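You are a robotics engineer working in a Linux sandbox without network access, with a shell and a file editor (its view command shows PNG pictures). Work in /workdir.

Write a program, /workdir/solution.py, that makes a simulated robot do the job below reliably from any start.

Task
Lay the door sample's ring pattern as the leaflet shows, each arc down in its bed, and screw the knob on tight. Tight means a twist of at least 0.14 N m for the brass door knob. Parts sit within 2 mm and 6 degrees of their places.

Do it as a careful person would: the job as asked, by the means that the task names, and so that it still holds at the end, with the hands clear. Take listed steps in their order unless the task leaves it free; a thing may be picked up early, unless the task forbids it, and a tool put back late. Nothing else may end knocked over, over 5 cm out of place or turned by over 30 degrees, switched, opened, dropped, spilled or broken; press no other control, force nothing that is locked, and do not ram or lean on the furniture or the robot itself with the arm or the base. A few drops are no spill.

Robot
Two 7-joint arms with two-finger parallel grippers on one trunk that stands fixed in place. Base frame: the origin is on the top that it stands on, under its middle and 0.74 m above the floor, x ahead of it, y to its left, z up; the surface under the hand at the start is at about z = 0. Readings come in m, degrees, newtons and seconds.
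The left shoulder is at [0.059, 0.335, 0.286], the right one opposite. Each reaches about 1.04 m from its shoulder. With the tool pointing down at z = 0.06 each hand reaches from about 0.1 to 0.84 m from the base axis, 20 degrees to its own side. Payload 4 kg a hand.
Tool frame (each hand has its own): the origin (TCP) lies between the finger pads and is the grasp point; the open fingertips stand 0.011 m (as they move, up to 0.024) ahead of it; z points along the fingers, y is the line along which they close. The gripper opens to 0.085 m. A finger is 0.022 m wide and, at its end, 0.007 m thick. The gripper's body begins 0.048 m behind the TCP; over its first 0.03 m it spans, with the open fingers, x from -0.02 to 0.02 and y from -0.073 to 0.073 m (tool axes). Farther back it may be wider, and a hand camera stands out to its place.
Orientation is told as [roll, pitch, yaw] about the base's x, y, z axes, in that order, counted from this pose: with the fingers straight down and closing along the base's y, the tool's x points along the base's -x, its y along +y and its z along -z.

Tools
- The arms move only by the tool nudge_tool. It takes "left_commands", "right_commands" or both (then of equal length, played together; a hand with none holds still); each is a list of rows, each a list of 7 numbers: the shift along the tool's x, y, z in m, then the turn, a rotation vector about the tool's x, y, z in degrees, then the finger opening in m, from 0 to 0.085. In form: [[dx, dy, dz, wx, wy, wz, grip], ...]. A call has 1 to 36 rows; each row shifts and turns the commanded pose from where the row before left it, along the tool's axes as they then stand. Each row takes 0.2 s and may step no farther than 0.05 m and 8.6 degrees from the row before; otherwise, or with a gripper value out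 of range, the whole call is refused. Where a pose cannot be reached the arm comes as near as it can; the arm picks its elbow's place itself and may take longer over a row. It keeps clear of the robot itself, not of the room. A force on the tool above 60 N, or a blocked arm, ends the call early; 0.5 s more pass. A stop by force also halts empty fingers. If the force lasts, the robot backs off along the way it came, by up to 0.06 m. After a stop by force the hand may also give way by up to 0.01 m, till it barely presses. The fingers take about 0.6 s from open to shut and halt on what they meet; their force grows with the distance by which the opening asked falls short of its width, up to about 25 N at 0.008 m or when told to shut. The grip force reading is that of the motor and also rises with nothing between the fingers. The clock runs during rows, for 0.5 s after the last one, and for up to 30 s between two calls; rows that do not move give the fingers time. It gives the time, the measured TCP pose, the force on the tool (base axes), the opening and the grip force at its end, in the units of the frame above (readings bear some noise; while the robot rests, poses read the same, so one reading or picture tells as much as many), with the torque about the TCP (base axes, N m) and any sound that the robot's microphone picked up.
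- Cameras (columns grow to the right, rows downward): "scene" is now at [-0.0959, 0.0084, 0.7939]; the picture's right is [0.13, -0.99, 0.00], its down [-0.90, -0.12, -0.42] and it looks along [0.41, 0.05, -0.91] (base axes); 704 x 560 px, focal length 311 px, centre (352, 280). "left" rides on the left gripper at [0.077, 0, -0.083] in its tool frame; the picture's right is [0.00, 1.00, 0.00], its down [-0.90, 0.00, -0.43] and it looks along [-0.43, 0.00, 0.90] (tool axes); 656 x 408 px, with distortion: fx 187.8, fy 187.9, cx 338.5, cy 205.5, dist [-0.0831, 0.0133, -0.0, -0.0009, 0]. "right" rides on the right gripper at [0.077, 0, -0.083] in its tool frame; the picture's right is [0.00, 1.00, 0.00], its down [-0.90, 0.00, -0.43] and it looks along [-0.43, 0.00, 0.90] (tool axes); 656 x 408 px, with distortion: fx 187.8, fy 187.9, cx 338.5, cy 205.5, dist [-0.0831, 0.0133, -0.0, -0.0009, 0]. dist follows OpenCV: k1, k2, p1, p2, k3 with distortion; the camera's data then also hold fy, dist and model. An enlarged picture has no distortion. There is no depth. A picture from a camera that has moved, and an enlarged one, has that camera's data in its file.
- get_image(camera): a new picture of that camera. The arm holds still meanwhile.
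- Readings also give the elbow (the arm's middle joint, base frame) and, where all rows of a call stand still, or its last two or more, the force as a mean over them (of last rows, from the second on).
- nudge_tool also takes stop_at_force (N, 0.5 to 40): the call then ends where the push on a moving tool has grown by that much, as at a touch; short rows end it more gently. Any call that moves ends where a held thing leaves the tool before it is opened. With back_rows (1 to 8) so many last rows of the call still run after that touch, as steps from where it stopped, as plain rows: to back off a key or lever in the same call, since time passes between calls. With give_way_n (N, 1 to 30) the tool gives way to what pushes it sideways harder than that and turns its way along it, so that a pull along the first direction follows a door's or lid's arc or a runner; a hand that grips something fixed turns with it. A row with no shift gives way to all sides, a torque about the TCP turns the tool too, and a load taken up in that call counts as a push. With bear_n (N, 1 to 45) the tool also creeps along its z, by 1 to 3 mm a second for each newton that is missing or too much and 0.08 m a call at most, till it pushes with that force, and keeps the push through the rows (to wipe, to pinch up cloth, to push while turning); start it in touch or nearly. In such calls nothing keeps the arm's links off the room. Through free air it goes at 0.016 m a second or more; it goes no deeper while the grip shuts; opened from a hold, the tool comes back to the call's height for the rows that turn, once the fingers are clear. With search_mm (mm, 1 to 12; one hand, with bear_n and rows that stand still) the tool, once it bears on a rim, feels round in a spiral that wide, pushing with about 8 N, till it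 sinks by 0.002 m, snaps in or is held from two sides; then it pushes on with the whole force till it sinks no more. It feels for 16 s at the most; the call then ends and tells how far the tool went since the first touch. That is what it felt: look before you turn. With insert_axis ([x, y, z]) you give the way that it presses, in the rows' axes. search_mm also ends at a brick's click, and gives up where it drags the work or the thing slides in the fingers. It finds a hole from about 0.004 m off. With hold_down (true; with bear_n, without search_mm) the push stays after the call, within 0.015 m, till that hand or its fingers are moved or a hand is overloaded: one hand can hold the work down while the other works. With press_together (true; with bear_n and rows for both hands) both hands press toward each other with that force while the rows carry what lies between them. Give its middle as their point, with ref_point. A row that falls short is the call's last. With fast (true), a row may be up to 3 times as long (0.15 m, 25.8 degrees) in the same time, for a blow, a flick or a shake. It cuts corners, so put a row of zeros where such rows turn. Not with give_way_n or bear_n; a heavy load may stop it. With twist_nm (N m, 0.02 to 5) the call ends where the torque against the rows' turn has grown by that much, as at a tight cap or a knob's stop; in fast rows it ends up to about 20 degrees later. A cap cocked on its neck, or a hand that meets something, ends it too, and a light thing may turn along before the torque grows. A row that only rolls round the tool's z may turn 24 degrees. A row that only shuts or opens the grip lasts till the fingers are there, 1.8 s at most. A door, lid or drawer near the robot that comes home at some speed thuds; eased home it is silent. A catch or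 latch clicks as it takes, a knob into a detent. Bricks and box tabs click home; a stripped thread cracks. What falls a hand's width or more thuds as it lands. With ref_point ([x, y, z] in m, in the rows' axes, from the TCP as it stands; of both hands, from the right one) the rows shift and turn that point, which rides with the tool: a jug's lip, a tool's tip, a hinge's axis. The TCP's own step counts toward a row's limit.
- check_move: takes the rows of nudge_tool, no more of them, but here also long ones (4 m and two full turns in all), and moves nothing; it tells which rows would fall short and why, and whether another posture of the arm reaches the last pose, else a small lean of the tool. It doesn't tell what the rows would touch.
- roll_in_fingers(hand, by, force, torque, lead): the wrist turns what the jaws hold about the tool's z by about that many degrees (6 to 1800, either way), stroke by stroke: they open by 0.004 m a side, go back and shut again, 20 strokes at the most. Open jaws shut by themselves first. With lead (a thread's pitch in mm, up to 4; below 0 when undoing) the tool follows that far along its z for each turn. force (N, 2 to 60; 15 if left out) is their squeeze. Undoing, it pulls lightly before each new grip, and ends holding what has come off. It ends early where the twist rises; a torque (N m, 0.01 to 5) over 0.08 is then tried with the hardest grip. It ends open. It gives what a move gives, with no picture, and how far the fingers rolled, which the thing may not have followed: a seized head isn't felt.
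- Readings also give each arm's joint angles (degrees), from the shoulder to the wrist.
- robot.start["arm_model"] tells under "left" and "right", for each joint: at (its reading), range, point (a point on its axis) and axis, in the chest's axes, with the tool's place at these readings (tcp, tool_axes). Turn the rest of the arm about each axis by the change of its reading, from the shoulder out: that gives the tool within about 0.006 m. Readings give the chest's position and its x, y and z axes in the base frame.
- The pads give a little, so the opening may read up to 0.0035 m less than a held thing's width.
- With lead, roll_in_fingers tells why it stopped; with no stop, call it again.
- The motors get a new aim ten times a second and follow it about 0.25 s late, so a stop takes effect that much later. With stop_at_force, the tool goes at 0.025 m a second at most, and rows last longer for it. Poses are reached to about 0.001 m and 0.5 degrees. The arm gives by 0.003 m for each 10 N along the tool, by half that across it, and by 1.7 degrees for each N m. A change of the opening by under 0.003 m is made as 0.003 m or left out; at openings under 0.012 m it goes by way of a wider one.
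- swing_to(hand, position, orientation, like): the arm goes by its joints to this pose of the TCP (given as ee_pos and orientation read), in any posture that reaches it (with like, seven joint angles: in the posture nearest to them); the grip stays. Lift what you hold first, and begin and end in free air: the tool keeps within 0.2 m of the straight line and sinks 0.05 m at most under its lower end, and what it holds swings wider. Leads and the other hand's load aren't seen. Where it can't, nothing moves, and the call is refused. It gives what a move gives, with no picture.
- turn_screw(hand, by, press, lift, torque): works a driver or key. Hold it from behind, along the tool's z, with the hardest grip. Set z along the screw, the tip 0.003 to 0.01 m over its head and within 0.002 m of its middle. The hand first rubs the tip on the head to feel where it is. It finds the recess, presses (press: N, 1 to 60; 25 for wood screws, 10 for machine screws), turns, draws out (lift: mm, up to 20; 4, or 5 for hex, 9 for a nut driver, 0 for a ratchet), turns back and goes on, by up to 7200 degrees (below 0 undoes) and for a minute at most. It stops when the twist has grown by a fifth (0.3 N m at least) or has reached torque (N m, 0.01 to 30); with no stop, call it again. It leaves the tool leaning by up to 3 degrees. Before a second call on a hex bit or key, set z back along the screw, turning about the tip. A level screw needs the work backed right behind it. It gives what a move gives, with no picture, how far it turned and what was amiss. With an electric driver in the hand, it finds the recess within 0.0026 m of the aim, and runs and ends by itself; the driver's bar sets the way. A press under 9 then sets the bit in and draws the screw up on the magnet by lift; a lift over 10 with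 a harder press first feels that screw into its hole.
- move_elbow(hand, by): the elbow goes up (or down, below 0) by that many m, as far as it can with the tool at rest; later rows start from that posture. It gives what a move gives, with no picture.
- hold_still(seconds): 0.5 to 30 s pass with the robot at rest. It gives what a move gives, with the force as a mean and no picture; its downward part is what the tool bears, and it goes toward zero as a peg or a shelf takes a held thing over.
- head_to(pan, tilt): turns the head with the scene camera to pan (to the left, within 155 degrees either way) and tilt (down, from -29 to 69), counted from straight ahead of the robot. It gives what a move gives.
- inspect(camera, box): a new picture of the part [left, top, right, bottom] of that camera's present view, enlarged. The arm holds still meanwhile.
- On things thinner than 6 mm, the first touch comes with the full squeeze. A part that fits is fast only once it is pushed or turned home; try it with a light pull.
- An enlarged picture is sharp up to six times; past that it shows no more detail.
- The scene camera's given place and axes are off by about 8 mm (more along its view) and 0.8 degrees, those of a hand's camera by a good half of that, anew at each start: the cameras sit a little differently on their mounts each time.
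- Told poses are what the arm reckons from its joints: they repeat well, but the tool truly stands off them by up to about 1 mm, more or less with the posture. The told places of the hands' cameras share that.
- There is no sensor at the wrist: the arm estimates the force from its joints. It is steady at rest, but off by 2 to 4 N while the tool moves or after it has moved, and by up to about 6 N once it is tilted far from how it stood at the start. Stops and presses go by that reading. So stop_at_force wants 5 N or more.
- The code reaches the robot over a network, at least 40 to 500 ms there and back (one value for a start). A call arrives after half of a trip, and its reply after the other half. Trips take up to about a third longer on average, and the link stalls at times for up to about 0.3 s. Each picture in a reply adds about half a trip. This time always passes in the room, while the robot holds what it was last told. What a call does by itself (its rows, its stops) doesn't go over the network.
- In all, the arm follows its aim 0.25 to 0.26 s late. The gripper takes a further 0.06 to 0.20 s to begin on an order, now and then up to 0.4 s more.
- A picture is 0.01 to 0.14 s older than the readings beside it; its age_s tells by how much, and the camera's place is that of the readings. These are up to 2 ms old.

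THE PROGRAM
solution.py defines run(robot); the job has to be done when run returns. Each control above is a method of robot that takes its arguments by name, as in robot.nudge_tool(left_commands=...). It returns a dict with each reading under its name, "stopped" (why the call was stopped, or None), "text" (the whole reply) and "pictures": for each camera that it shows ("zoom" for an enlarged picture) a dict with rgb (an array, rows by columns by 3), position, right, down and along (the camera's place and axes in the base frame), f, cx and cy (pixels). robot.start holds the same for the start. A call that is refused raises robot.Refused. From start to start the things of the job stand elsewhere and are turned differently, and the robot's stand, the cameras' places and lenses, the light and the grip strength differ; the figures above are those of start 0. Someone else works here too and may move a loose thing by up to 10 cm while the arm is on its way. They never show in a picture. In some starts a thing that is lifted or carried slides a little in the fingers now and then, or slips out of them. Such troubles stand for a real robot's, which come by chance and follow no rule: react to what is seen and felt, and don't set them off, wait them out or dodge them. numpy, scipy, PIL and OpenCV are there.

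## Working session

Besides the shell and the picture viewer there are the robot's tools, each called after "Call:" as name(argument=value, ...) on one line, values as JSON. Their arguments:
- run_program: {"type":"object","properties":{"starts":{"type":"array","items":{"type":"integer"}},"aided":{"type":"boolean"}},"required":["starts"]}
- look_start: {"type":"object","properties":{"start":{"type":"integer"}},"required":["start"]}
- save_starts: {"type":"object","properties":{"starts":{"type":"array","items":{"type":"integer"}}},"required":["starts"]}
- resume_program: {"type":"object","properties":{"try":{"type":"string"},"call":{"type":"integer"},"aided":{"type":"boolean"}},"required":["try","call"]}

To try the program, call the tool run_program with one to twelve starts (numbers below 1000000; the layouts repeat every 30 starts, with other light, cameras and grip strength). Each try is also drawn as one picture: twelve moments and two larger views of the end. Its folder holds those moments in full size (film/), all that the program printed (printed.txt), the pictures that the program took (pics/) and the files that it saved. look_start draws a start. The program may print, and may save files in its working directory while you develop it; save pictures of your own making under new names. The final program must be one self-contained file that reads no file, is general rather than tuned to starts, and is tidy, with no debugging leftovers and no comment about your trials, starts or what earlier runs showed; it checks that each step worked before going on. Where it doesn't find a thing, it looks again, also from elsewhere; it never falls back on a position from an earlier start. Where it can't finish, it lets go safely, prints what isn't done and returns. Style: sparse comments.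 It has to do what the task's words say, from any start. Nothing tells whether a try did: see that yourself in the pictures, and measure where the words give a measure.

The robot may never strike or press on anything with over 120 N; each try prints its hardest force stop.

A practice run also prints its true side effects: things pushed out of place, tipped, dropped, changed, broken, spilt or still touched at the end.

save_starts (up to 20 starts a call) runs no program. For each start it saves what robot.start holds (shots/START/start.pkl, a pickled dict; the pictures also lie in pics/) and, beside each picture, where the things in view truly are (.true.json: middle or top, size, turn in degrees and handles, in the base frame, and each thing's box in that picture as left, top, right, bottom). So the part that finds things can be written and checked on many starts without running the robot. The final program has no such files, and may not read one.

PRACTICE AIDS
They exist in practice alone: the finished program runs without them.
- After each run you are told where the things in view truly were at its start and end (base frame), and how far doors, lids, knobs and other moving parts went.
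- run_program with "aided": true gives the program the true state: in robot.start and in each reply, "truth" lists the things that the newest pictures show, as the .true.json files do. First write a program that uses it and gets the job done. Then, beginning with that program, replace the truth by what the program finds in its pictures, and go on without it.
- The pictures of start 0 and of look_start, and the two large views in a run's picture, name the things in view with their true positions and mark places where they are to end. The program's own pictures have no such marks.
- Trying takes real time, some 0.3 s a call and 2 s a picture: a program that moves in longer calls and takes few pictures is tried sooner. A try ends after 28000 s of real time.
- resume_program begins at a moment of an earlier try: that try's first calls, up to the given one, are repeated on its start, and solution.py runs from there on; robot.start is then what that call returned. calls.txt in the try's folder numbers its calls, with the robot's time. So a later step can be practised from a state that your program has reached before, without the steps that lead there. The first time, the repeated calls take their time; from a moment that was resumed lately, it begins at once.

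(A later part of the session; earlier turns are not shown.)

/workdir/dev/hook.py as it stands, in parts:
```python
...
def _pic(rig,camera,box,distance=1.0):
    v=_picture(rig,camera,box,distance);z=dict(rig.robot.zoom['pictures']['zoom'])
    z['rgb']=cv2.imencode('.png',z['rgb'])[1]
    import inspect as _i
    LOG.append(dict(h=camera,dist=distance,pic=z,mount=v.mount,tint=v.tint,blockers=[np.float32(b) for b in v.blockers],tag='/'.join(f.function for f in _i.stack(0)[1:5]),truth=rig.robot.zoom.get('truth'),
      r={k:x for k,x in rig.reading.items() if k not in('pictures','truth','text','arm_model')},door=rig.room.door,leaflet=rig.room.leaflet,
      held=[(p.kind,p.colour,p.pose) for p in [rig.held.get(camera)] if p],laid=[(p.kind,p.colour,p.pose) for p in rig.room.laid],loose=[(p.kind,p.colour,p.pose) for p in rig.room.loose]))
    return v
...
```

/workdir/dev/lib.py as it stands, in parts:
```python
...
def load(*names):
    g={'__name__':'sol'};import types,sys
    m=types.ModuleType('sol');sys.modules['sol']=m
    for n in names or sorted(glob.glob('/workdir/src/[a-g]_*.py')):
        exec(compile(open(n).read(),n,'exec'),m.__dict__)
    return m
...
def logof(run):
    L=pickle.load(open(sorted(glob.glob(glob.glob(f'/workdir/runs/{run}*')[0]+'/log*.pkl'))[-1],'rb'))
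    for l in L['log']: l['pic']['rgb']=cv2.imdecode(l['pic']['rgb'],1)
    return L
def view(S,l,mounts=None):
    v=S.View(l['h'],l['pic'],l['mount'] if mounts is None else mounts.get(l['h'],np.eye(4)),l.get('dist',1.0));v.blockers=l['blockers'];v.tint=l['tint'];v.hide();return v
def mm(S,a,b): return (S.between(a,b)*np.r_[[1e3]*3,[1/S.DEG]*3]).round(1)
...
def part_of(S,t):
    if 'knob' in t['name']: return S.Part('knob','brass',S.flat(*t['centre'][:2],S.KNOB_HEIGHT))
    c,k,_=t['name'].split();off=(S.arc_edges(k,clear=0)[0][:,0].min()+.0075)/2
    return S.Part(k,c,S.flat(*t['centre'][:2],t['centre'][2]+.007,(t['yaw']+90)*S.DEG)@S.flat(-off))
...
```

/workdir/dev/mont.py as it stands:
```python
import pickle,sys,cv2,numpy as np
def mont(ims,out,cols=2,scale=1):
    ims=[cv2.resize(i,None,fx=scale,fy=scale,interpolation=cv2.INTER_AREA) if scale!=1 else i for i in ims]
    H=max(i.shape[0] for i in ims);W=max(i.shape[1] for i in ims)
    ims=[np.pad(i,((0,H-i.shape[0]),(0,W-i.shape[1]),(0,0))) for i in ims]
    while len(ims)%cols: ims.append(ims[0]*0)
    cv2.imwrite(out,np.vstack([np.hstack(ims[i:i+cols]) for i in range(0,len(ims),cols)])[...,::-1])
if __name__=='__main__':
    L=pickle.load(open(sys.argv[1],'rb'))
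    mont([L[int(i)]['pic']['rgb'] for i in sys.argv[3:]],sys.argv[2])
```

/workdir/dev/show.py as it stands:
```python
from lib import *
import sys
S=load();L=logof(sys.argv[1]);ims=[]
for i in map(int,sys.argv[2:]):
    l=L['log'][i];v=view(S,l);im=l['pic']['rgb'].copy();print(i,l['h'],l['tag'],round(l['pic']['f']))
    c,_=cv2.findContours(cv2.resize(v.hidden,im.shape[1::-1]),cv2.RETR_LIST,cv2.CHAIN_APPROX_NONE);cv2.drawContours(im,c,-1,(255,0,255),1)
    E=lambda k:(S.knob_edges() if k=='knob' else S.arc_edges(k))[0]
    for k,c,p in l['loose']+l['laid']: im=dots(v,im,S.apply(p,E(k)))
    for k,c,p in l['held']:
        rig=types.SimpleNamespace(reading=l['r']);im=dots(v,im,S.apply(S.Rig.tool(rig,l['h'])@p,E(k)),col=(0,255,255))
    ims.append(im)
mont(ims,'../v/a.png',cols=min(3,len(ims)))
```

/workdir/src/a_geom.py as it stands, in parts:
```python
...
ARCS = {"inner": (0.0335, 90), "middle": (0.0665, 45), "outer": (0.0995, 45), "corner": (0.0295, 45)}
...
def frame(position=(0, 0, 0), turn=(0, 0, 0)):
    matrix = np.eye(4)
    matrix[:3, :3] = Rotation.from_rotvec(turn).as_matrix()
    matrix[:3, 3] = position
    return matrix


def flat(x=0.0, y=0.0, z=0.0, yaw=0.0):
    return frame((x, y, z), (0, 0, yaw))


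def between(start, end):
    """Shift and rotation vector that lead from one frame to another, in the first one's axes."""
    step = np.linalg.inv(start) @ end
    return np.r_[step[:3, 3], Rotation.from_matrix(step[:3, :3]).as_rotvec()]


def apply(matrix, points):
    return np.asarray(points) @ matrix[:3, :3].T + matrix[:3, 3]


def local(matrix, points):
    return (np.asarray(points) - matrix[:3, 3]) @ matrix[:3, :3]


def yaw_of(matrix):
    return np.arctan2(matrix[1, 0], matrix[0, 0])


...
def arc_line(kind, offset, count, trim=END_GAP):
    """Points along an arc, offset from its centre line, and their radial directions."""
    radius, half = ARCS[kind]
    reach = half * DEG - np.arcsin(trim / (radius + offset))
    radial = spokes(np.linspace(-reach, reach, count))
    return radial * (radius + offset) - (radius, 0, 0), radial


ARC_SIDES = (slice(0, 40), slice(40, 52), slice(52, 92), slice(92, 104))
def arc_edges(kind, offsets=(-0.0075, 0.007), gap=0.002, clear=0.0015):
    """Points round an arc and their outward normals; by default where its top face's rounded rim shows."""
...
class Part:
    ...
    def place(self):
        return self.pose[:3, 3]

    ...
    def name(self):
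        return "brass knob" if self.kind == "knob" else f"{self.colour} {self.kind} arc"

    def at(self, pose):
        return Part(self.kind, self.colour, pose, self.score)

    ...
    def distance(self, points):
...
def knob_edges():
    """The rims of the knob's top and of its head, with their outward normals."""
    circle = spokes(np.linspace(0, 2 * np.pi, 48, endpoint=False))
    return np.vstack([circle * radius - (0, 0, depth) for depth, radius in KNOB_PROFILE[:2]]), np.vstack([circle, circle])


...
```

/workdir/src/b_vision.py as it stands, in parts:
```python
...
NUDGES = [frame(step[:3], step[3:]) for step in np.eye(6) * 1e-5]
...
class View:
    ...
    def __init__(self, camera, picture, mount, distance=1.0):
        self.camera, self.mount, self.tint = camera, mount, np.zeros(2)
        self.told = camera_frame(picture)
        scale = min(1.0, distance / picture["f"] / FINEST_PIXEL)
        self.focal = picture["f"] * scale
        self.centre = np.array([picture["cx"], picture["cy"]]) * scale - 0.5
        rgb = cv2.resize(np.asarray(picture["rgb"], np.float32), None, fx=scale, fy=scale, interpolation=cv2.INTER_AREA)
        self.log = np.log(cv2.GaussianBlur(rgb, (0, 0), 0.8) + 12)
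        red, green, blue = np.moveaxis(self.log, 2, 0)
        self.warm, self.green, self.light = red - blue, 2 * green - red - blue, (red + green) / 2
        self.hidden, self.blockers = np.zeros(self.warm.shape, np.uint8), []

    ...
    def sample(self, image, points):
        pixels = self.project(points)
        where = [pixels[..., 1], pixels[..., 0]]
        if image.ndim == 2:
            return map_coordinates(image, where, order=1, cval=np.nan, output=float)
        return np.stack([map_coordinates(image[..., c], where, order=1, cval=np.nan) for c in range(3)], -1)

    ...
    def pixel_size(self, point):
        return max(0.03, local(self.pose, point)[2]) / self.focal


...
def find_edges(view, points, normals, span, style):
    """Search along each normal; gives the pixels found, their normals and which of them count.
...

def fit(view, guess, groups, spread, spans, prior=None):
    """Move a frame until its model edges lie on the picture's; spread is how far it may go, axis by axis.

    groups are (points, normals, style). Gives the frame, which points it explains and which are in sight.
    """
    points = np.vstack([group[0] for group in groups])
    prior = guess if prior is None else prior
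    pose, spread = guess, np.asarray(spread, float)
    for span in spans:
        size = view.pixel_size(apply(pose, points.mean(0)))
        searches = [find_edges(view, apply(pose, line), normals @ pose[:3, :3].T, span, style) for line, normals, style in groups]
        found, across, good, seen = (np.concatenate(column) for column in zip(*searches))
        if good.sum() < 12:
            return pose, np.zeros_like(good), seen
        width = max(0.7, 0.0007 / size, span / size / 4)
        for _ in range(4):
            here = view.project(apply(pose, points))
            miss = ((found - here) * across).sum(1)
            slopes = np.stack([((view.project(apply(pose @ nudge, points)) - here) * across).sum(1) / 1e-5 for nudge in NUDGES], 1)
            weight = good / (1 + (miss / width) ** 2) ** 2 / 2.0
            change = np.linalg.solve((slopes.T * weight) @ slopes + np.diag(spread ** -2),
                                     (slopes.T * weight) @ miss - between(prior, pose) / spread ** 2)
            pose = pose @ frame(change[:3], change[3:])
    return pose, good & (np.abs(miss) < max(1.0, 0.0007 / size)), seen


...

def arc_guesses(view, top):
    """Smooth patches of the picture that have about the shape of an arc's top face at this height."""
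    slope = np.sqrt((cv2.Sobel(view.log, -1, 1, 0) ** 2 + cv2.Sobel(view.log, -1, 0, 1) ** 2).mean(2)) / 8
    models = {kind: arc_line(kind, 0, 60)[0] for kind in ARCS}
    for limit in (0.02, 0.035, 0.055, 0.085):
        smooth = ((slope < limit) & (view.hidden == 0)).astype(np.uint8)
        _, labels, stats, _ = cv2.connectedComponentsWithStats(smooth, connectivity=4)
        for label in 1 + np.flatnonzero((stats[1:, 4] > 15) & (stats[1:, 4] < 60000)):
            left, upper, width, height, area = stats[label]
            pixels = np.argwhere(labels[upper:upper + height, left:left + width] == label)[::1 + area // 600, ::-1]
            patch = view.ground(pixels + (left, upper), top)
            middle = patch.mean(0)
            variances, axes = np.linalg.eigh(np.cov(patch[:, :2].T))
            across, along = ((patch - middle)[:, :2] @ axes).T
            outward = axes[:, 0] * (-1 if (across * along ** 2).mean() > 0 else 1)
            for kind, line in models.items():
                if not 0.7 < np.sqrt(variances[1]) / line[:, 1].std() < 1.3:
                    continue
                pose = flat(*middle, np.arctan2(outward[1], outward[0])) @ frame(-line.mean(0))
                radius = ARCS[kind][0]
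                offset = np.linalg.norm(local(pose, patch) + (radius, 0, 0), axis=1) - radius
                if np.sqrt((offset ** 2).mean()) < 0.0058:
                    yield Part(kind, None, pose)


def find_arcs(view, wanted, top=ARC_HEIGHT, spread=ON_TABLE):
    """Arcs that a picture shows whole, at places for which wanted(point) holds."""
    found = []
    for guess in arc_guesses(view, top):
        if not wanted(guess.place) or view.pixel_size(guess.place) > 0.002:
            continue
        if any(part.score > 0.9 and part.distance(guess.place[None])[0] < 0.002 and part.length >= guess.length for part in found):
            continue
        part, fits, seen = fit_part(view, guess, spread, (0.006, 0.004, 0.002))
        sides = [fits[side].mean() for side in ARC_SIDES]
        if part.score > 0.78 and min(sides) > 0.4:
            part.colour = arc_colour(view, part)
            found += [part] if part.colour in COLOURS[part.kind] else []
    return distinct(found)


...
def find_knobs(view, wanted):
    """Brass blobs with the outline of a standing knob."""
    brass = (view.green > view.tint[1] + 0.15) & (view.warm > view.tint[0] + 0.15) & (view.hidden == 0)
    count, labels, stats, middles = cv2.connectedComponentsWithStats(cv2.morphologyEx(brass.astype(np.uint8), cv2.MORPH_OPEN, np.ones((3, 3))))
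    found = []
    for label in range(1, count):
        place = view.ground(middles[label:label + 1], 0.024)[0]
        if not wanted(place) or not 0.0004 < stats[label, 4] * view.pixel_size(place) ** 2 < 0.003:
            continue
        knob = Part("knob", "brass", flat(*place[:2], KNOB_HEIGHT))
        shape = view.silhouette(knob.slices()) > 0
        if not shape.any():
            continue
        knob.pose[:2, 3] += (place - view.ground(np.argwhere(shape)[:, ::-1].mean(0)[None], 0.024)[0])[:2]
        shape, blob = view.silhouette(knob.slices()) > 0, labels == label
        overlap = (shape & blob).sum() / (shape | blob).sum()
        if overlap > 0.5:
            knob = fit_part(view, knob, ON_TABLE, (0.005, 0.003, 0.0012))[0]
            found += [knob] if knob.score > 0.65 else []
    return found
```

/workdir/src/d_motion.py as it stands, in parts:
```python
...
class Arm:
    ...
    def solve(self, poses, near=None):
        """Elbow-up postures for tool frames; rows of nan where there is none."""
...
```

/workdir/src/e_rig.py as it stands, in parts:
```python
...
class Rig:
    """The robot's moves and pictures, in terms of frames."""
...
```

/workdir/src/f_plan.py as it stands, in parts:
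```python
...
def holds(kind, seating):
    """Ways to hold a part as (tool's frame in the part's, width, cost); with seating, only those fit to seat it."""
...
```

View /workdir/v/a.png

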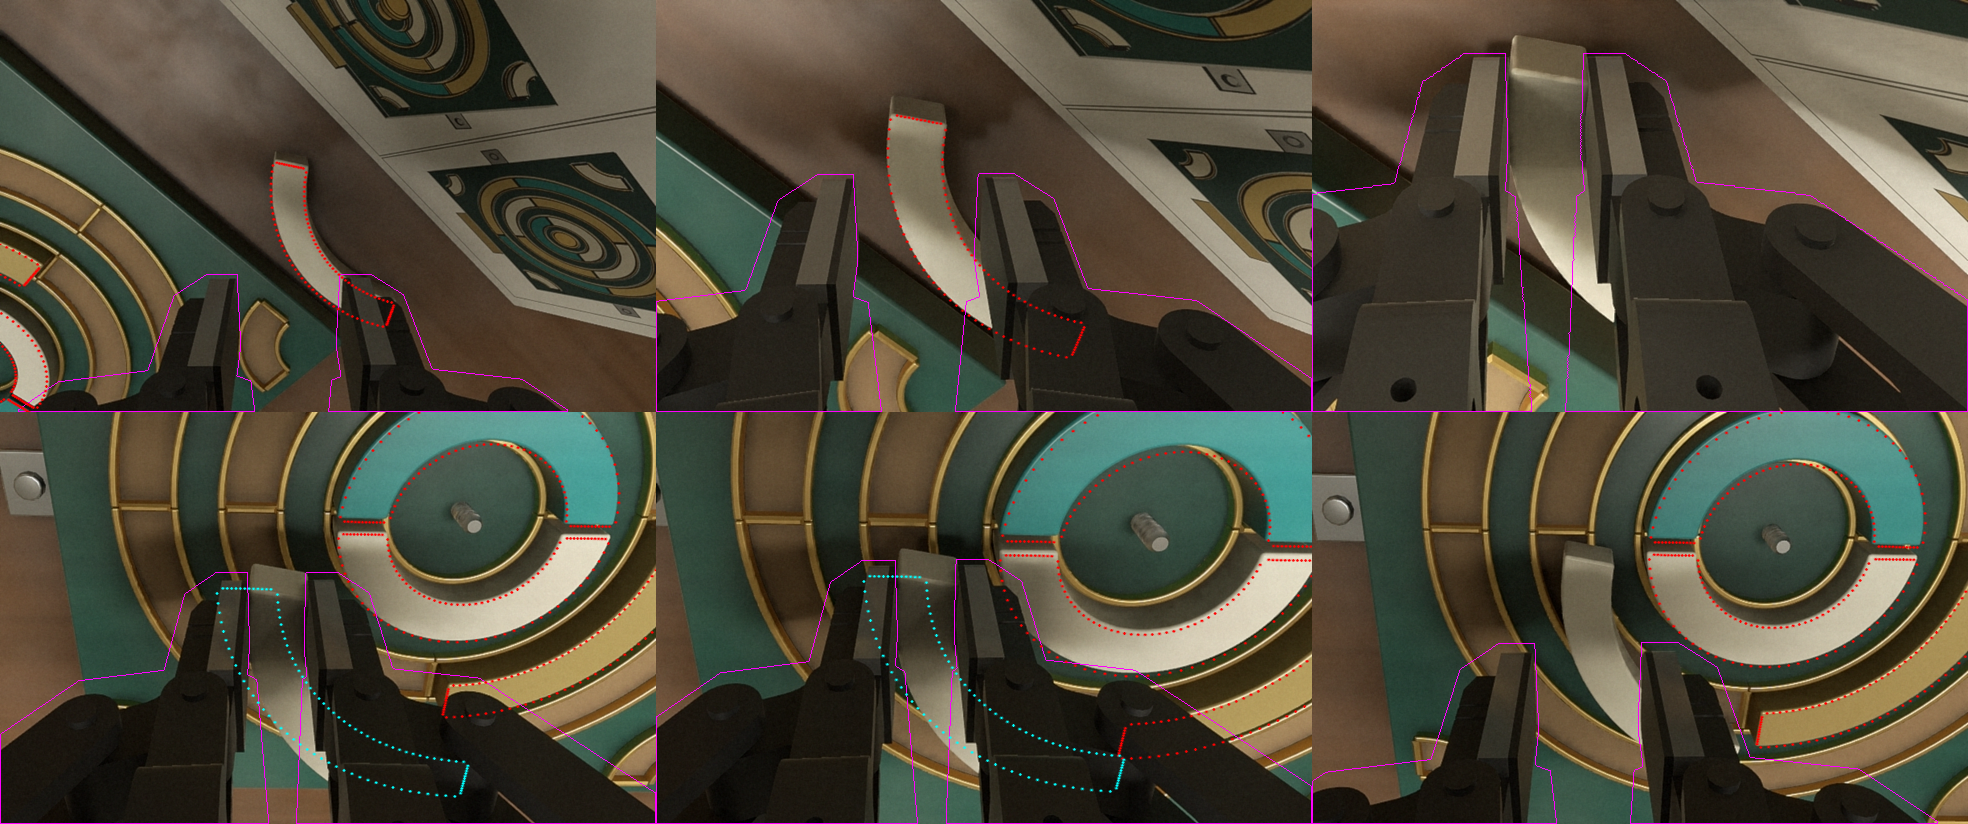

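```bash
cd /workdir/dev; cat > t15.py <<'E'
from lib import *
import sys
S=load();D=S.DEG
for run in sys.argv[1:]:
  L=logof(run);G=L['log'];ref=None
  for i,l in enumerate(G):
    tag=l['tag']
    if not(tag.startswith('look/take') or 'line_up' in tag): continue
    tool=S.Rig.tool(types.SimpleNamespace(reading=l['r']),l['h'])
    T=l['truth'];T=T['things'] if isinstance(T,dict) else T
    T=[t for t in T if 'arc' in t['name'] or 'knob' in t['name']]
    tip=S.apply(tool,(0,0,.02));t=min(T,key=lambda t:S.Part.distance(part_of(S,t),tip[None])[0])
    p=part_of(S,t);h=np.linalg.inv(tool)@p.pose
    if 'take' in tag: ref=h;print();print(run,i,t['name'],end=' ')
    else: print(mm(S,ref,h)[[0,1,2,5]],'est',mm(S,l['held'][0][2],h)[[0,1,2,5]] if l['held'] else '',end=' ')
print(t)
E
python t15.py 014_start0 014_start1 | cut -c1-200
```

```text
014_start0 15 teal inner arc [-0.7 -0.1  0.1  0.2] est [-0.3 -1.1  0.1  0.6] [-0.4 -0.1 -0.6  0.2] est [-0.1 -1.1 -0.6  0.6] 
014_start0 21 cream inner arc 
014_start0 25 cream inner arc [-0.2 -0.3 -0.  -0.1] est [-0.5  2.2 -0.1  0.7] [ 0.  -0.9 -0.3 -0.1] est [-0.3  1.6 -0.4  0.7] 
014_start0 31 gold middle arc [ 0.7 -0.3  0.1  0.6] est [-0.7 -0.9  0.1  0.8] [0.1 0.2 0.1 0.6] est [-1.2 -0.5  0.1  0.8] 
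014_start0 37 cream middle arc [ 0.5  0.5  0.2 -0.1] est [ 3.3  3.3  0.2 -9.9] [-0.3 -0.1  0.5 -0.1] est [ 2.4  2.9  0.5 -9.9] 
014_start0 43 gold middle arc 
014_start1 15 teal inner arc [ 0.1 -0.3  0.3 -0.7] est [-0.8  0.6  0.3 -0.1] [-0.4 -0.4  0.5 -0.7] est [-1.3  0.5  0.5 -0.1] 
014_start1 21 cream inner arc [-0.4 -0.2  0.1  0.4] est [-0.7  1.5  0.   0.7] [-0.2 -0.2 -0.2  0.5] est [-0.5  1.5 -0.3  0.8] 
014_start1 27 gold middle arc [-0.5  0.3  0.2  0.8] est [-1.3  0.9  0.2  0.4] [-0.5  0.6  0.5  0.3] est [-1.2  1.2  0.5 -0.1] 
014_start1 33 cream middle arc [-0.6 -0.5  0.8 -0.3] est [-0.4 -1.9  0.7 -0.2] [-0.3  0.6  0.6 -0.3] est [-0.1 -0.8  0.5 -0.2] 
014_start1 39 gold middle arc [ 0.5 -0.4  0.3  0.1] est [ 0.3 -2.   0.2 -0.4] [0.2 0.5 0.2 0.3] est [ 0.  -1.1  0.1 -0.2] 
014_start1 45 cream middle arc 
014_start1 48 cream middle arc [-0.4 -0.   0.1  0.2] est [-1.6  1.1  0.  -0.2] [-0.1  0.4 -0.3  0.3] est [-1.4  1.5 -0.4 -0.1] 
014_start1 54 teal outer arc [-0.8  0.2  0.4  0.5] est [-1.  -0.4  0.4 -0.3] [-0.2  0.3  0.4  0.4] est [-0.5 -0.3  0.4 -0.4] 
014_start1 60 gold outer arc [-0.9 -0.6  1.   0.1] est [ 0.  -0.5  1.  -0.1] [-0.5 -0.7  0.1 -0. ] est [ 0.5 -0.6  0.1 -0.2] 
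014_start1 66 teal outer arc [-0.8  0.6 -0.3 -0.3] est [-0.4 -0.2 -0.2 -0.3] [-0.3  0.3 -0.7 -0.3] est [ 0.1 -0.4 -0.6 -0.3] 
014_start1 72 gold outer arc [-0.5 -0.1  0.4  0.3] est [-0.8  0.2  0.4 -0.2] [ 0.2 -0.   0.3  0.3] est [-0.1  0.3  0.3 -0.2] 
014_start1 78 cream corner arc [-0.5  1.2  0.5 -0.4] est [ 0.4 -0.7  0.4 -0.3] [-0.5  1.2  0.1 -0.4] est [ 0.4 -0.7  0.  -0.3] 
014_start1 84 cream corner arc [-0.3  2.4 -0.1  0.5] est [-0.6  1.9 -0.2  0.7] [-0.6  1.  -0.1  0.5] est [-0.9  0.5 -0.2  0.7] 
014_start1 90 cream corner arc [-0.6 -0.1  0.3 -0.6] est [-0.8  0.2  0.2 -0. ] [ 0.   0.2 -0.4 -0.6] est [-0.2  0.5 -0.5 -0. ] 
014_start1 96 cream corner arc [ 0.1  0.4 -0.1  0.4] est [ 0.6 -1.3 -0.3 -0.1] [-0.2 -0.1 -0.1  0.4] est [ 0.2 -1.8 -0.3 -0.1] {'name': 'cream corner arc', 'centre': [0.258, 0.199, 0.035], 'size': [0.
```

```bash
cd /workdir; python - <<'E'
p='src/b_vision.py';s=open(p).read()
a=s.index('def fit(view, guess');b=s.index('def arc_guesses')
s=s[:a]+'''def fit(views, guess, groups, spread, spans):
    """Move a frame until its model edges lie on the pictures'; spread is how far it may go, axis by axis.

    groups are (points, normals, style). Gives the frame and, view by view, which points fit and which are in sight.
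    """
    points = np.vstack([group[0] for group in groups])
    pose, spread = guess, np.asarray(spread, float)

    def project(place):
        return np.vstack([view.project(apply(place, points)) for view in views])

    for span in spans:
        size = np.mean([view.pixel_size(apply(pose, points.mean(0))) for view in views])
        searches = [find_edges(view, apply(pose, line), normals @ pose[:3, :3].T, span, style)
                    for view in views for line, normals, style in groups]
        found, across, good, seen = (np.concatenate(column) for column in zip(*searches))
        width = max(0.7, 0.0007 / size, span / size / 4)
        for _ in range(4):
            here = project(pose)
            miss = ((found - here) * across).sum(1)
            slopes = np.stack([((project(pose @ nudge) - here) * across).sum(1) / 1e-5 for nudge in NUDGES], 1)
            weight = good / (1 + (miss / width) ** 2) ** 2 / 2.0
            change = np.linalg.solve((slopes.T * weight) @ slopes + np.diag(spread ** -2),
                                     (slopes.T * weight) @ miss - between(guess, pose) / spread ** 2)
            pose = pose @ frame(change[:3], change[3:])
    fits = good & (np.abs(miss) < max(1.0, 0.0007 / size))
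    return pose, fits.reshape(len(views), -1), seen.reshape(len(views), -1)


def share(fits, seen):
    return fits.sum() / max(1, seen.sum())


def fit_part(views, part, spread, spans, pivot=np.eye(4)):
    """The part where the pictures show it; its score is the share of its edges in sight that fit.

    The spread is told in the axes of pivot, a frame in the part's.
    """
    points, normals = knob_edges() if part.kind == "knob" else arc_edges(part.kind)
    edges = (local(pivot, points), normals @ pivot[:3, :3], "strongest" if part.kind == "knob" else "first")
    pose, fits, seen = fit(views, part.pose @ pivot, [edges], spread, spans)
    return Part(part.kind, part.colour, pose @ np.linalg.inv(pivot), share(fits, seen) * (fits.sum() > 12)), fits, seen


def fit_held(view, part, tool, sink):
    """A part between flat pads: an arc can slide along itself, and sink or pitch by about so much, but little else."""
    if part.kind == "knob":
        return fit_part([view], part, (0.001, 0.001, sink, sink * 20, sink * 20, 1e-4), (0.004, 0.002, 0.0012))
    radius = ARCS[part.kind][0]
    x, y, _ = local(part.pose, tool[:3, 3])
    pivot = flat(-radius, yaw=np.arctan2(y, x + radius))
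    return fit_part([view], part, (0.0002, 0.0001, sink, sink * 20, 1e-4, 0.001 / radius), (0.003, 0.002, 0.0015, 0.0012), pivot)


def arc_colour(view, part):
    """The colour of an arc's top face, or None if that isn't one of the set."""
    face = apply(part.pose, np.vstack([arc_line(part.kind, offset, 25, 0.005)[0] for offset in (-0.003, 0, 0.003)]))
    face = face[view.sample(view.hidden, face) == 0]
    if len(face) < 9:
        return None
    warm, green = np.median(view.sample(view.warm, face)), np.median(view.sample(view.green, face))
    if warm < 0 and green > 0.17:
        return "teal"
    if warm > 0.1 and green > 0.17 and green + warm / 4 > 0.26:
        return "gold"
    return "cream" if -0.1 < warm < 0.45 and -0.05 < green < 0.2 else None


'''+s[b:]
s=s.replace("self.camera, self.mount, self.tint = camera, mount, np.zeros(2)","self.camera, self.mount = camera, mount")
s=s.replace("view.tint[1] + 0.15","0.15").replace("view.tint[0] + 0.15","0.15")
s=s.replace("fit_part(view, guess,","fit_part([view], guess,").replace("fit_part(view, knob,","fit_part([view], knob,")
s=s.replace("fits[side].mean()","fits[:, side].mean()")
open(p,'w').write(s)
p='src/c_fixtures.py';s=open(p).read()
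s=s.replace("fit(view, ","fit([view], ")
open(p,'w').write(s)
for p in ('dev/hook.py','dev/lib.py'):
    s=open(p).read().replace("tint=v.tint,","").replace("v.tint=l['tint'];","");open(p,'w').write(s)
E
cat > dev/t16.py <<'E'
from lib import *
import sys
S=load();D=S.DEG
for run in sys.argv[1:]:
  L=logof(run);G=L['log'];ref=None
  for i,l in enumerate(G):
    tag=l['tag']
    if not(tag.startswith('look/take') or 'line_up' in tag): continue
    tool=S.Rig.tool(types.SimpleNamespace(reading=l['r']),l['h']);v=view(S,l)
    if 'take' in tag:
        tip=S.apply(tool,(0,0,.02))
        p=min([S.Part(*q) for q in G[i-1]['loose']],key=lambda p:p.distance(tip[None])[0])
        p=S.fit_part([view(S,G[i-1])],p,S.ON_TABLE,(.006,.004,.002))[0]
        h=min(S.holds(p.kind,True),key=lambda h:abs(p.pose@h[0]-tool).max())[0]
        if abs(p.pose@h-tool).max()>.05: continue
        q=tool@np.linalg.inv(h);q=p.at(S.flat(*q[:2,3],p.place[2],S.yaw_of(q)))
        f,fits,seen=S.fit_held(v,q,tool,1e-5);ref=f.at(np.linalg.inv(tool)@f.pose)
        print();print(i,p.name[:9],mm(S,q.pose,f.pose)[[0,1,5]],round(f.score,2),[int(fits[:,s].sum()) for s in S.ARC_SIDES[1::2]],end=' | ')
    else:
        q=ref.at(tool@ref.pose);f,fits,seen=S.fit_held(v,q,tool,1e-5);g=S.fit_held(v,q,tool,1e-3)[0]
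        print(mm(S,q.pose,f.pose)[[0,1,5]],round(f.score,2),mm(S,q.pose,g.pose)[[1,2,3]],end=' | ')
E
cd dev; python t16.py 014_start0 014_start1 014_start2 | sed 's/  */ /g'
```

```text
15 teal inne [ 0.2 -0.3 -1. ] 0.68 [0, 12] | [0.1 0.8 1.3] 0.81 [ 0.7 -1.3 0.7] | [0.2 0.7 0.9] 0.73 [ 0.9 -1.5 -0.9] | 
25 cream inn [-0.1 1.8 3.2] 0.35 [11, 0] | [ 0.2 -0.4 -0.4] 0.7 [-0.6 -1.3 1.3] | [ 0.1 -0.4 -0.5] 0.52 [-1.2 -1.9 2.2] | 
31 gold midd [ 0.6 -0.2 -0.3] 0.56 [0, 12] | [-0.1 -0.8 -0.7] 0.89 [-0.7 0.3 0.2] | [ 0.3 -0.1 -0.1] 0.93 [-0.2 -0. -0.8] | 
37 cream mid [-0.3 -0.2 -0.3] 0.95 [11, 0] | [0.3 2.3 2.1] 1.0 [1.5 1.7 0.1] | [0.3 1.8 1.6] 1.0 [ 1.2 1.1 -0.2] | 
43 gold midd [ 0.6 -0.2 -0.3] 0.49 [0, 12] | 
15 teal inne [0.5 0.3 1. ] 0.49 [12, 0] | [-0.2 -0.2 -0.3] 0.74 [-0.3 -0.3 -0.6] | [ 0.1 -0.5 -0.7] 0.76 [-0.6 -0.5 0.7] | 
21 cream inn [0.1 1.5 2.8] 0.59 [12, 0] | [ 0.1 -0.5 -0.5] 0.85 [-0.5 -0.6 1.4] | [ 0.3 -0.8 -1. ] 0.81 [-0.7 -0.5 1.6] | 
27 gold midd [ 0.7 -0.4 -0.2] 0.91 [12, 0] | [0. 0.7 0.7] 0.87 [ 0.7 -0.4 -0.6] | [0.2 0.8 0.7] 0.91 [0.8 0.1 0.5] | 
33 cream mid [ 0.2 -0.1 -0.2] 1.0 [0, 12] | [-0.7 0.4 0.5] 0.91 [0.7 0.7 1.2] | [-0. 0.6 0.5] 0.89 [ 0.6 0. -0.1] | 
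39 gold midd [0.3 0.8 0.6] 1.0 [0, 12] | [-0. -0. -0.] 0.86 [-0. 0.1 0.1] | [-0.2 -0.9 -0.8] 0.89 [-0.8 0.4 0.5] | 
48 cream mid [ 0.8 -0.2 -0. ] 0.96 [12, 0] | [-0.2 0.2 0.2] 0.91 [ 0.2 -0. -0.1] | [-0. -0.3 -0.2] 0.93 [-0.3 -0.3 -0.3] | 
54 teal oute [0.4 0.1 0.1] 0.78 [11, 0] | [0.4 0.1 0.1] 0.69 [-0.2 -1.1 1.5] | [ 0.3 -0.4 -0.2] 0.71 [-0.5 -0.3 0.9] | 
60 gold oute [ 0.3 -0.1 -0.1] 1.0 [0, 12] | [-0.3 -0.2 -0.1] 0.78 [-0.2 1.4 0.4] | [-0.2 0.5 0.3] 0.87 [0.5 0.2 0.2] | 
66 teal oute [0.3 0.5 0.2] 0.96 [0, 12] | [-0.2 -0.7 -0.4] 0.95 [-1.2 0.6 0.8] | [-0. -0.6 -0.4] 0.95 [-0.8 0.3 0.1] | 
72 gold oute [ 0.3 -0.5 -0.3] 0.96 [0, 10] | [-0. -0.2 -0.1] 0.96 [-0.2 -0.1 -0.3] | [0.1 0.6 0.3] 0.98 [ 0.6 0.1 -0.7] | 
78 cream cor [-0.2 0.6 0.9] 0.98 [9, 8] | [ 0.2 -0.7 -1.5] 0.85 [-0.8 -0.5 -0.9] | [-0. -0.9 -1.8] 0.9 [-0.9 -0.1 -0.4] | 
84 cream cor [0.4 0.3 0.7] 0.93 [9, 8] | [0.5 0.4 0.9] 0.94 [ 0.5 -0.1 0.7] | [ 0.5 -0.2 -0.1] 0.89 [ 0.2 -0.6 1.5] | 
90 cream cor [0.1 0.7 1.4] 0.98 [9, 6] | [0.2 0.8 1.7] 0.75 [ 1.2 -0.3 0.6] | [0.4 0.5 0.8] 0.79 [0.2 0.4 0.1] | 
96 cream cor [-0.3 -0.6 -1.4] 1.0 [8, 8] | [ 0.3 -0.3 -0.8] 0.79 [-0.7 -0.7 0.2] | [ 0.2 -0.3 -0.9] 0.9 [-0.8 -0.9 -0.4] | 
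15 teal inne [ 0.2 -0.4 -0.2] 1.0 [12, 0] | [-0.3 0. 0.2] 0.84 [-0.1 -0.9 -0.6] | [-0. -0. 0.1] 0.8 [-0.2 -0.7 -0.1] | 
25 cream inn [0.1 0.5 1.2] 0.64 [12, 0] | [-0.3 -0.6 -1. ] 0.76 [-0.6 -0.5 -0.4] | [-0.2 -0.9 -1.4] 0.82 [-0.9 -0.3 0. ] | 
31 gold midd [ 0. -0.9 -0.7] 0.98 [12, 0] | [-0. 0.3 0.3] 0.82 [ 0.4 -0.7 -0.4] | [0.2 0.3 0.3] 0.85 [ 0.6 -0.5 1.1] | 
37 cream mid [0.7 0.6 0.4] 0.94 [0, 11] | [-0. 0.7 0.5] 0.92 [-0.5 -0.7 0.3] | [-0.1 0.5 0.4] 0.9 [ 0.5 -0.2 0.1] | 
43 gold midd [-0.1 -0.4 -0.3] 0.82 [7, 0] | [0. 0.7 0.6] 0.9 [ 0. -0.6 -0.2] | [-0. -0.7 -0.6] 0.98 [-0.7 0.2 -0.1] | 
49 cream mid [ 0.3 -1.1 -0.8] 0.98 [12, 0] | [ 0.4 -0.2 -0.1] 0.71 [-0. -1. 1.3] | [ 0.1 -0.2 -0.1] 0.96 [-0.2 0. -0.2] | 
55 teal oute [ 0.1 -0. -0. ] 0.76 [12, 0] | [-0.1 -0.4 -0.2] 0.82 [-0.3 -0.1 -0.8] | [ 0. -0.3 -0.2] 0.73 [-0.5 -0.9 0.2] | 
61 gold oute [ 0.6 -0.2 -0.1] 0.9 [0, 12] | [0. 0.8 0.4] 0.94 [0.7 0.1 0.1] | [-0.1 0.9 0.5] 0.98 [ 0.9 -0.3 -0.1] | 
67 teal oute [ 0.3 -0.1 -0.1] 0.78 [12, 0] | [ 0.2 -1.2 -0.7] 0.6 [-1.2 -1.2 -0.5] | [ 0.3 -1.3 -0.7] 0.83 [-1.6 -1.2 0. ] | 
73 gold oute [ 0.2 -0.2 -0.1] 0.8 [12, 0] | [0.2 0.6 0.4] 0.9 [ 0.6 -0.4 0. ] | [0.4 0. 0. ] 0.71 [-0.3 -0.5 1.7] | 
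79 cream cor [-0.6 -0.1 0.1] 0.74 [8, 8] | [0.3 0.6 1.5] 0.8 [ 1.1 -1. 0. ] | [0.7 0.6 1.3] 0.73 [ 1.2 -1.2 0.5] | 
85 cream cor [-0.2 0.3 0.7] 0.74 [8, 8] | [-0.1 -0.4 -0.4] 0.93 [ 0.7 -2.4 3.3] | [0.4 0.1 0.2] 0.71 [ 0.5 -0.7 2.8] | 
91 cream cor [0.4 0.1 0. ] 0.96 [9, 9] | [-0.1 0.5 0.7] 0.93 [-0.2 -0.6 0.8] | [-0.3 1.2 2. ] 0.86 [ 0.2 -2.2 -2.5] | 
97 cream cor [0.1 0.4 0.7] 0.96 [9, 9] | [-0.2 0.4 0.5] 0.94 [-0.1 -1. -1.5] | [-0.1 -0.2 -0.5] 0.98 [-0.3 -0.1 -1.3] | 
```

```bash
cd /workdir; sed -i 's/(0.0002, 0.0001, sink, sink \* 20, 1e-4, 0.001 \/ radius)/(0.0005, 0.0004, sink, sink * 20, 1e-4, 0.001 \/ radius)/' src/b_vision.py; cd dev;  python t16.py 014_start0 014_start2 | sed 's/  */ /g'; python show.py 014_start0 15 25 31 26 27 32 >/dev/null
```

```text
15 teal inne [ 0.1 0.5 -1.2] 0.98 [0, 12] | [-0.4 0.2 0.4] 0.91 [ 0.1 -0.2 0.5] | [0.1 0.5 0.6] 1.0 [ 0.5 -0.1 0. ] | 
25 cream inn [ 0.4 -0.5 2.4] 1.0 [12, 0] | [-0.3 1. 0.4] 0.98 [ 0.8 0.4 -0.2] | [-0. 0. -0.4] 0.86 [-0.1 0.6 0.2] | 
31 gold midd [ 0.9 0.3 -0.8] 0.96 [0, 12] | [-0.5 -1.3 -0.4] 0.89 [-0.9 1.1 0.4] | [-0.1 -0.5 0.1] 0.93 [-0.2 1.1 0.3] | 
37 cream mid [-0.5 -0.1 -0.1] 0.95 [11, 0] | [0.9 2. 1.6] 0.95 [1.5 1.4 0.1] | [0.7 1.5 1.3] 1.0 [ 1.2 0.9 -0.2] | 
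43 gold midd [ 0.8 0.4 -1.2] 0.96 [0, 12] | 
15 teal inne [ 0.2 -0.7 -0.1] 0.93 [12, 0] | [-0.5 0.2 0.7] 0.74 [ 0.2 -0.4 -0.2] | [-0.2 -0. 0.3] 0.74 [-0. -0.1 -0.3] | 
25 cream inn [ 0.4 -0.7 0.7] 0.96 [12, 0] | [-1.2 0.9 0.6] 0.91 [ 0.6 0.1 -0.4] | [-0.8 0.3 -0.2] 0.8 [ 0.2 0.7 -0.2] | 
31 gold midd [-0.1 -1. -0.3] 1.0 [12, 0] | [-0.2 0.4 0.5] 0.86 [ 0.3 0.1 -0.1] | [0.1 0.4 0.5] 0.88 [0.6 0.1 0.8] | 
37 cream mid [0.7 0.7 0.3] 0.92 [0, 11] | [-0.3 0.6 0.2] 0.91 [ 0.5 -0.2 -0.1] | [-0.3 0.4 0.3] 0.85 [0.5 0.2 0. ] | 
43 gold midd [-0.3 -0.5 0.1] 0.86 [6, 0] | [ 0.1 -0.5 -0.3] 0.94 [-0.6 0. -0.4] | [ 0.2 -0.6 -0.8] 0.94 [-0.8 0.7 -0.5] | 
49 cream mid [ 0.3 -1.1 -0.6] 0.98 [12, 0] | [ 0.6 -0.4 -0.1] 0.79 [-0.3 -0.5 0.5] | [ 0.1 -0.2 -0.2] 0.96 [-0.3 0.5 -0.4] | 
55 teal oute [ 0.1 -0.1 -0. ] 0.76 [12, 0] | [-0.1 -0.4 -0.2] 0.84 [-0.3 -0. -1. ] | [ 0. -0.4 -0.1] 0.78 [-0.6 -0.7 0.2] | 
61 gold oute [ 0.8 0. -0.1] 0.9 [0, 12] | [-0.2 0.6 0.4] 0.94 [0.6 0.3 0.3] | [-0.4 0.7 0.4] 0.98 [ 0.7 -0.2 -0.4] | 
67 teal oute [ 0.5 -0.2 -0.2] 0.77 [12, 0] | [ 0.1 -1.2 -0.5] 0.69 [-1.1 -1. -0.8] | [ 0.1 -1.6 -0.6] 0.77 [-1.5 -0.9 -0.3] | 
73 gold oute [ 0.2 -0.4 0.1] 0.94 [12, 0] | [0.2 0.7 0.3] 0.88 [ 0.7 0.1 -0.6] | [ 0.5 -0. -0.1] 0.73 [-0.1 0.2 1. ] | 
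79 cream cor [-0.5 -0.5 1.4] 1.0 [9, 8] | [0.5 0.6 1.6] 0.96 [ 0.6 0. -0.4] | [0.9 0.6 1.5] 0.9 [ 0.6 0.1 -0.3] | 
85 cream cor [0.3 0.7 3.1] 0.8 [0, 8] | [-0.4 -1.4 -0.9] 0.98 [-0.9 -0.8 1.9] | [ 0.3 -0.9 -2.1] 0.82 [-0.8 0.4 1.8] | 
91 cream cor [ 0.5 0.3 -0.5] 0.96 [9, 9] | [-0.4 0.5 0.9] 0.77 [-0.2 -0.3 1.1] | [-0.4 1.6 0.5] 0.96 [ 0.8 -1.1 -1.7] | 
97 cream cor [0.2 0.6 0.1] 0.98 [9, 9] | [-0.2 0.4 0.4] 0.94 [ 0.2 -0.4 -0.9] | [-0.1 -0.3 -0.1] 0.98 [ 0. 0.5 -0.8] | 
```

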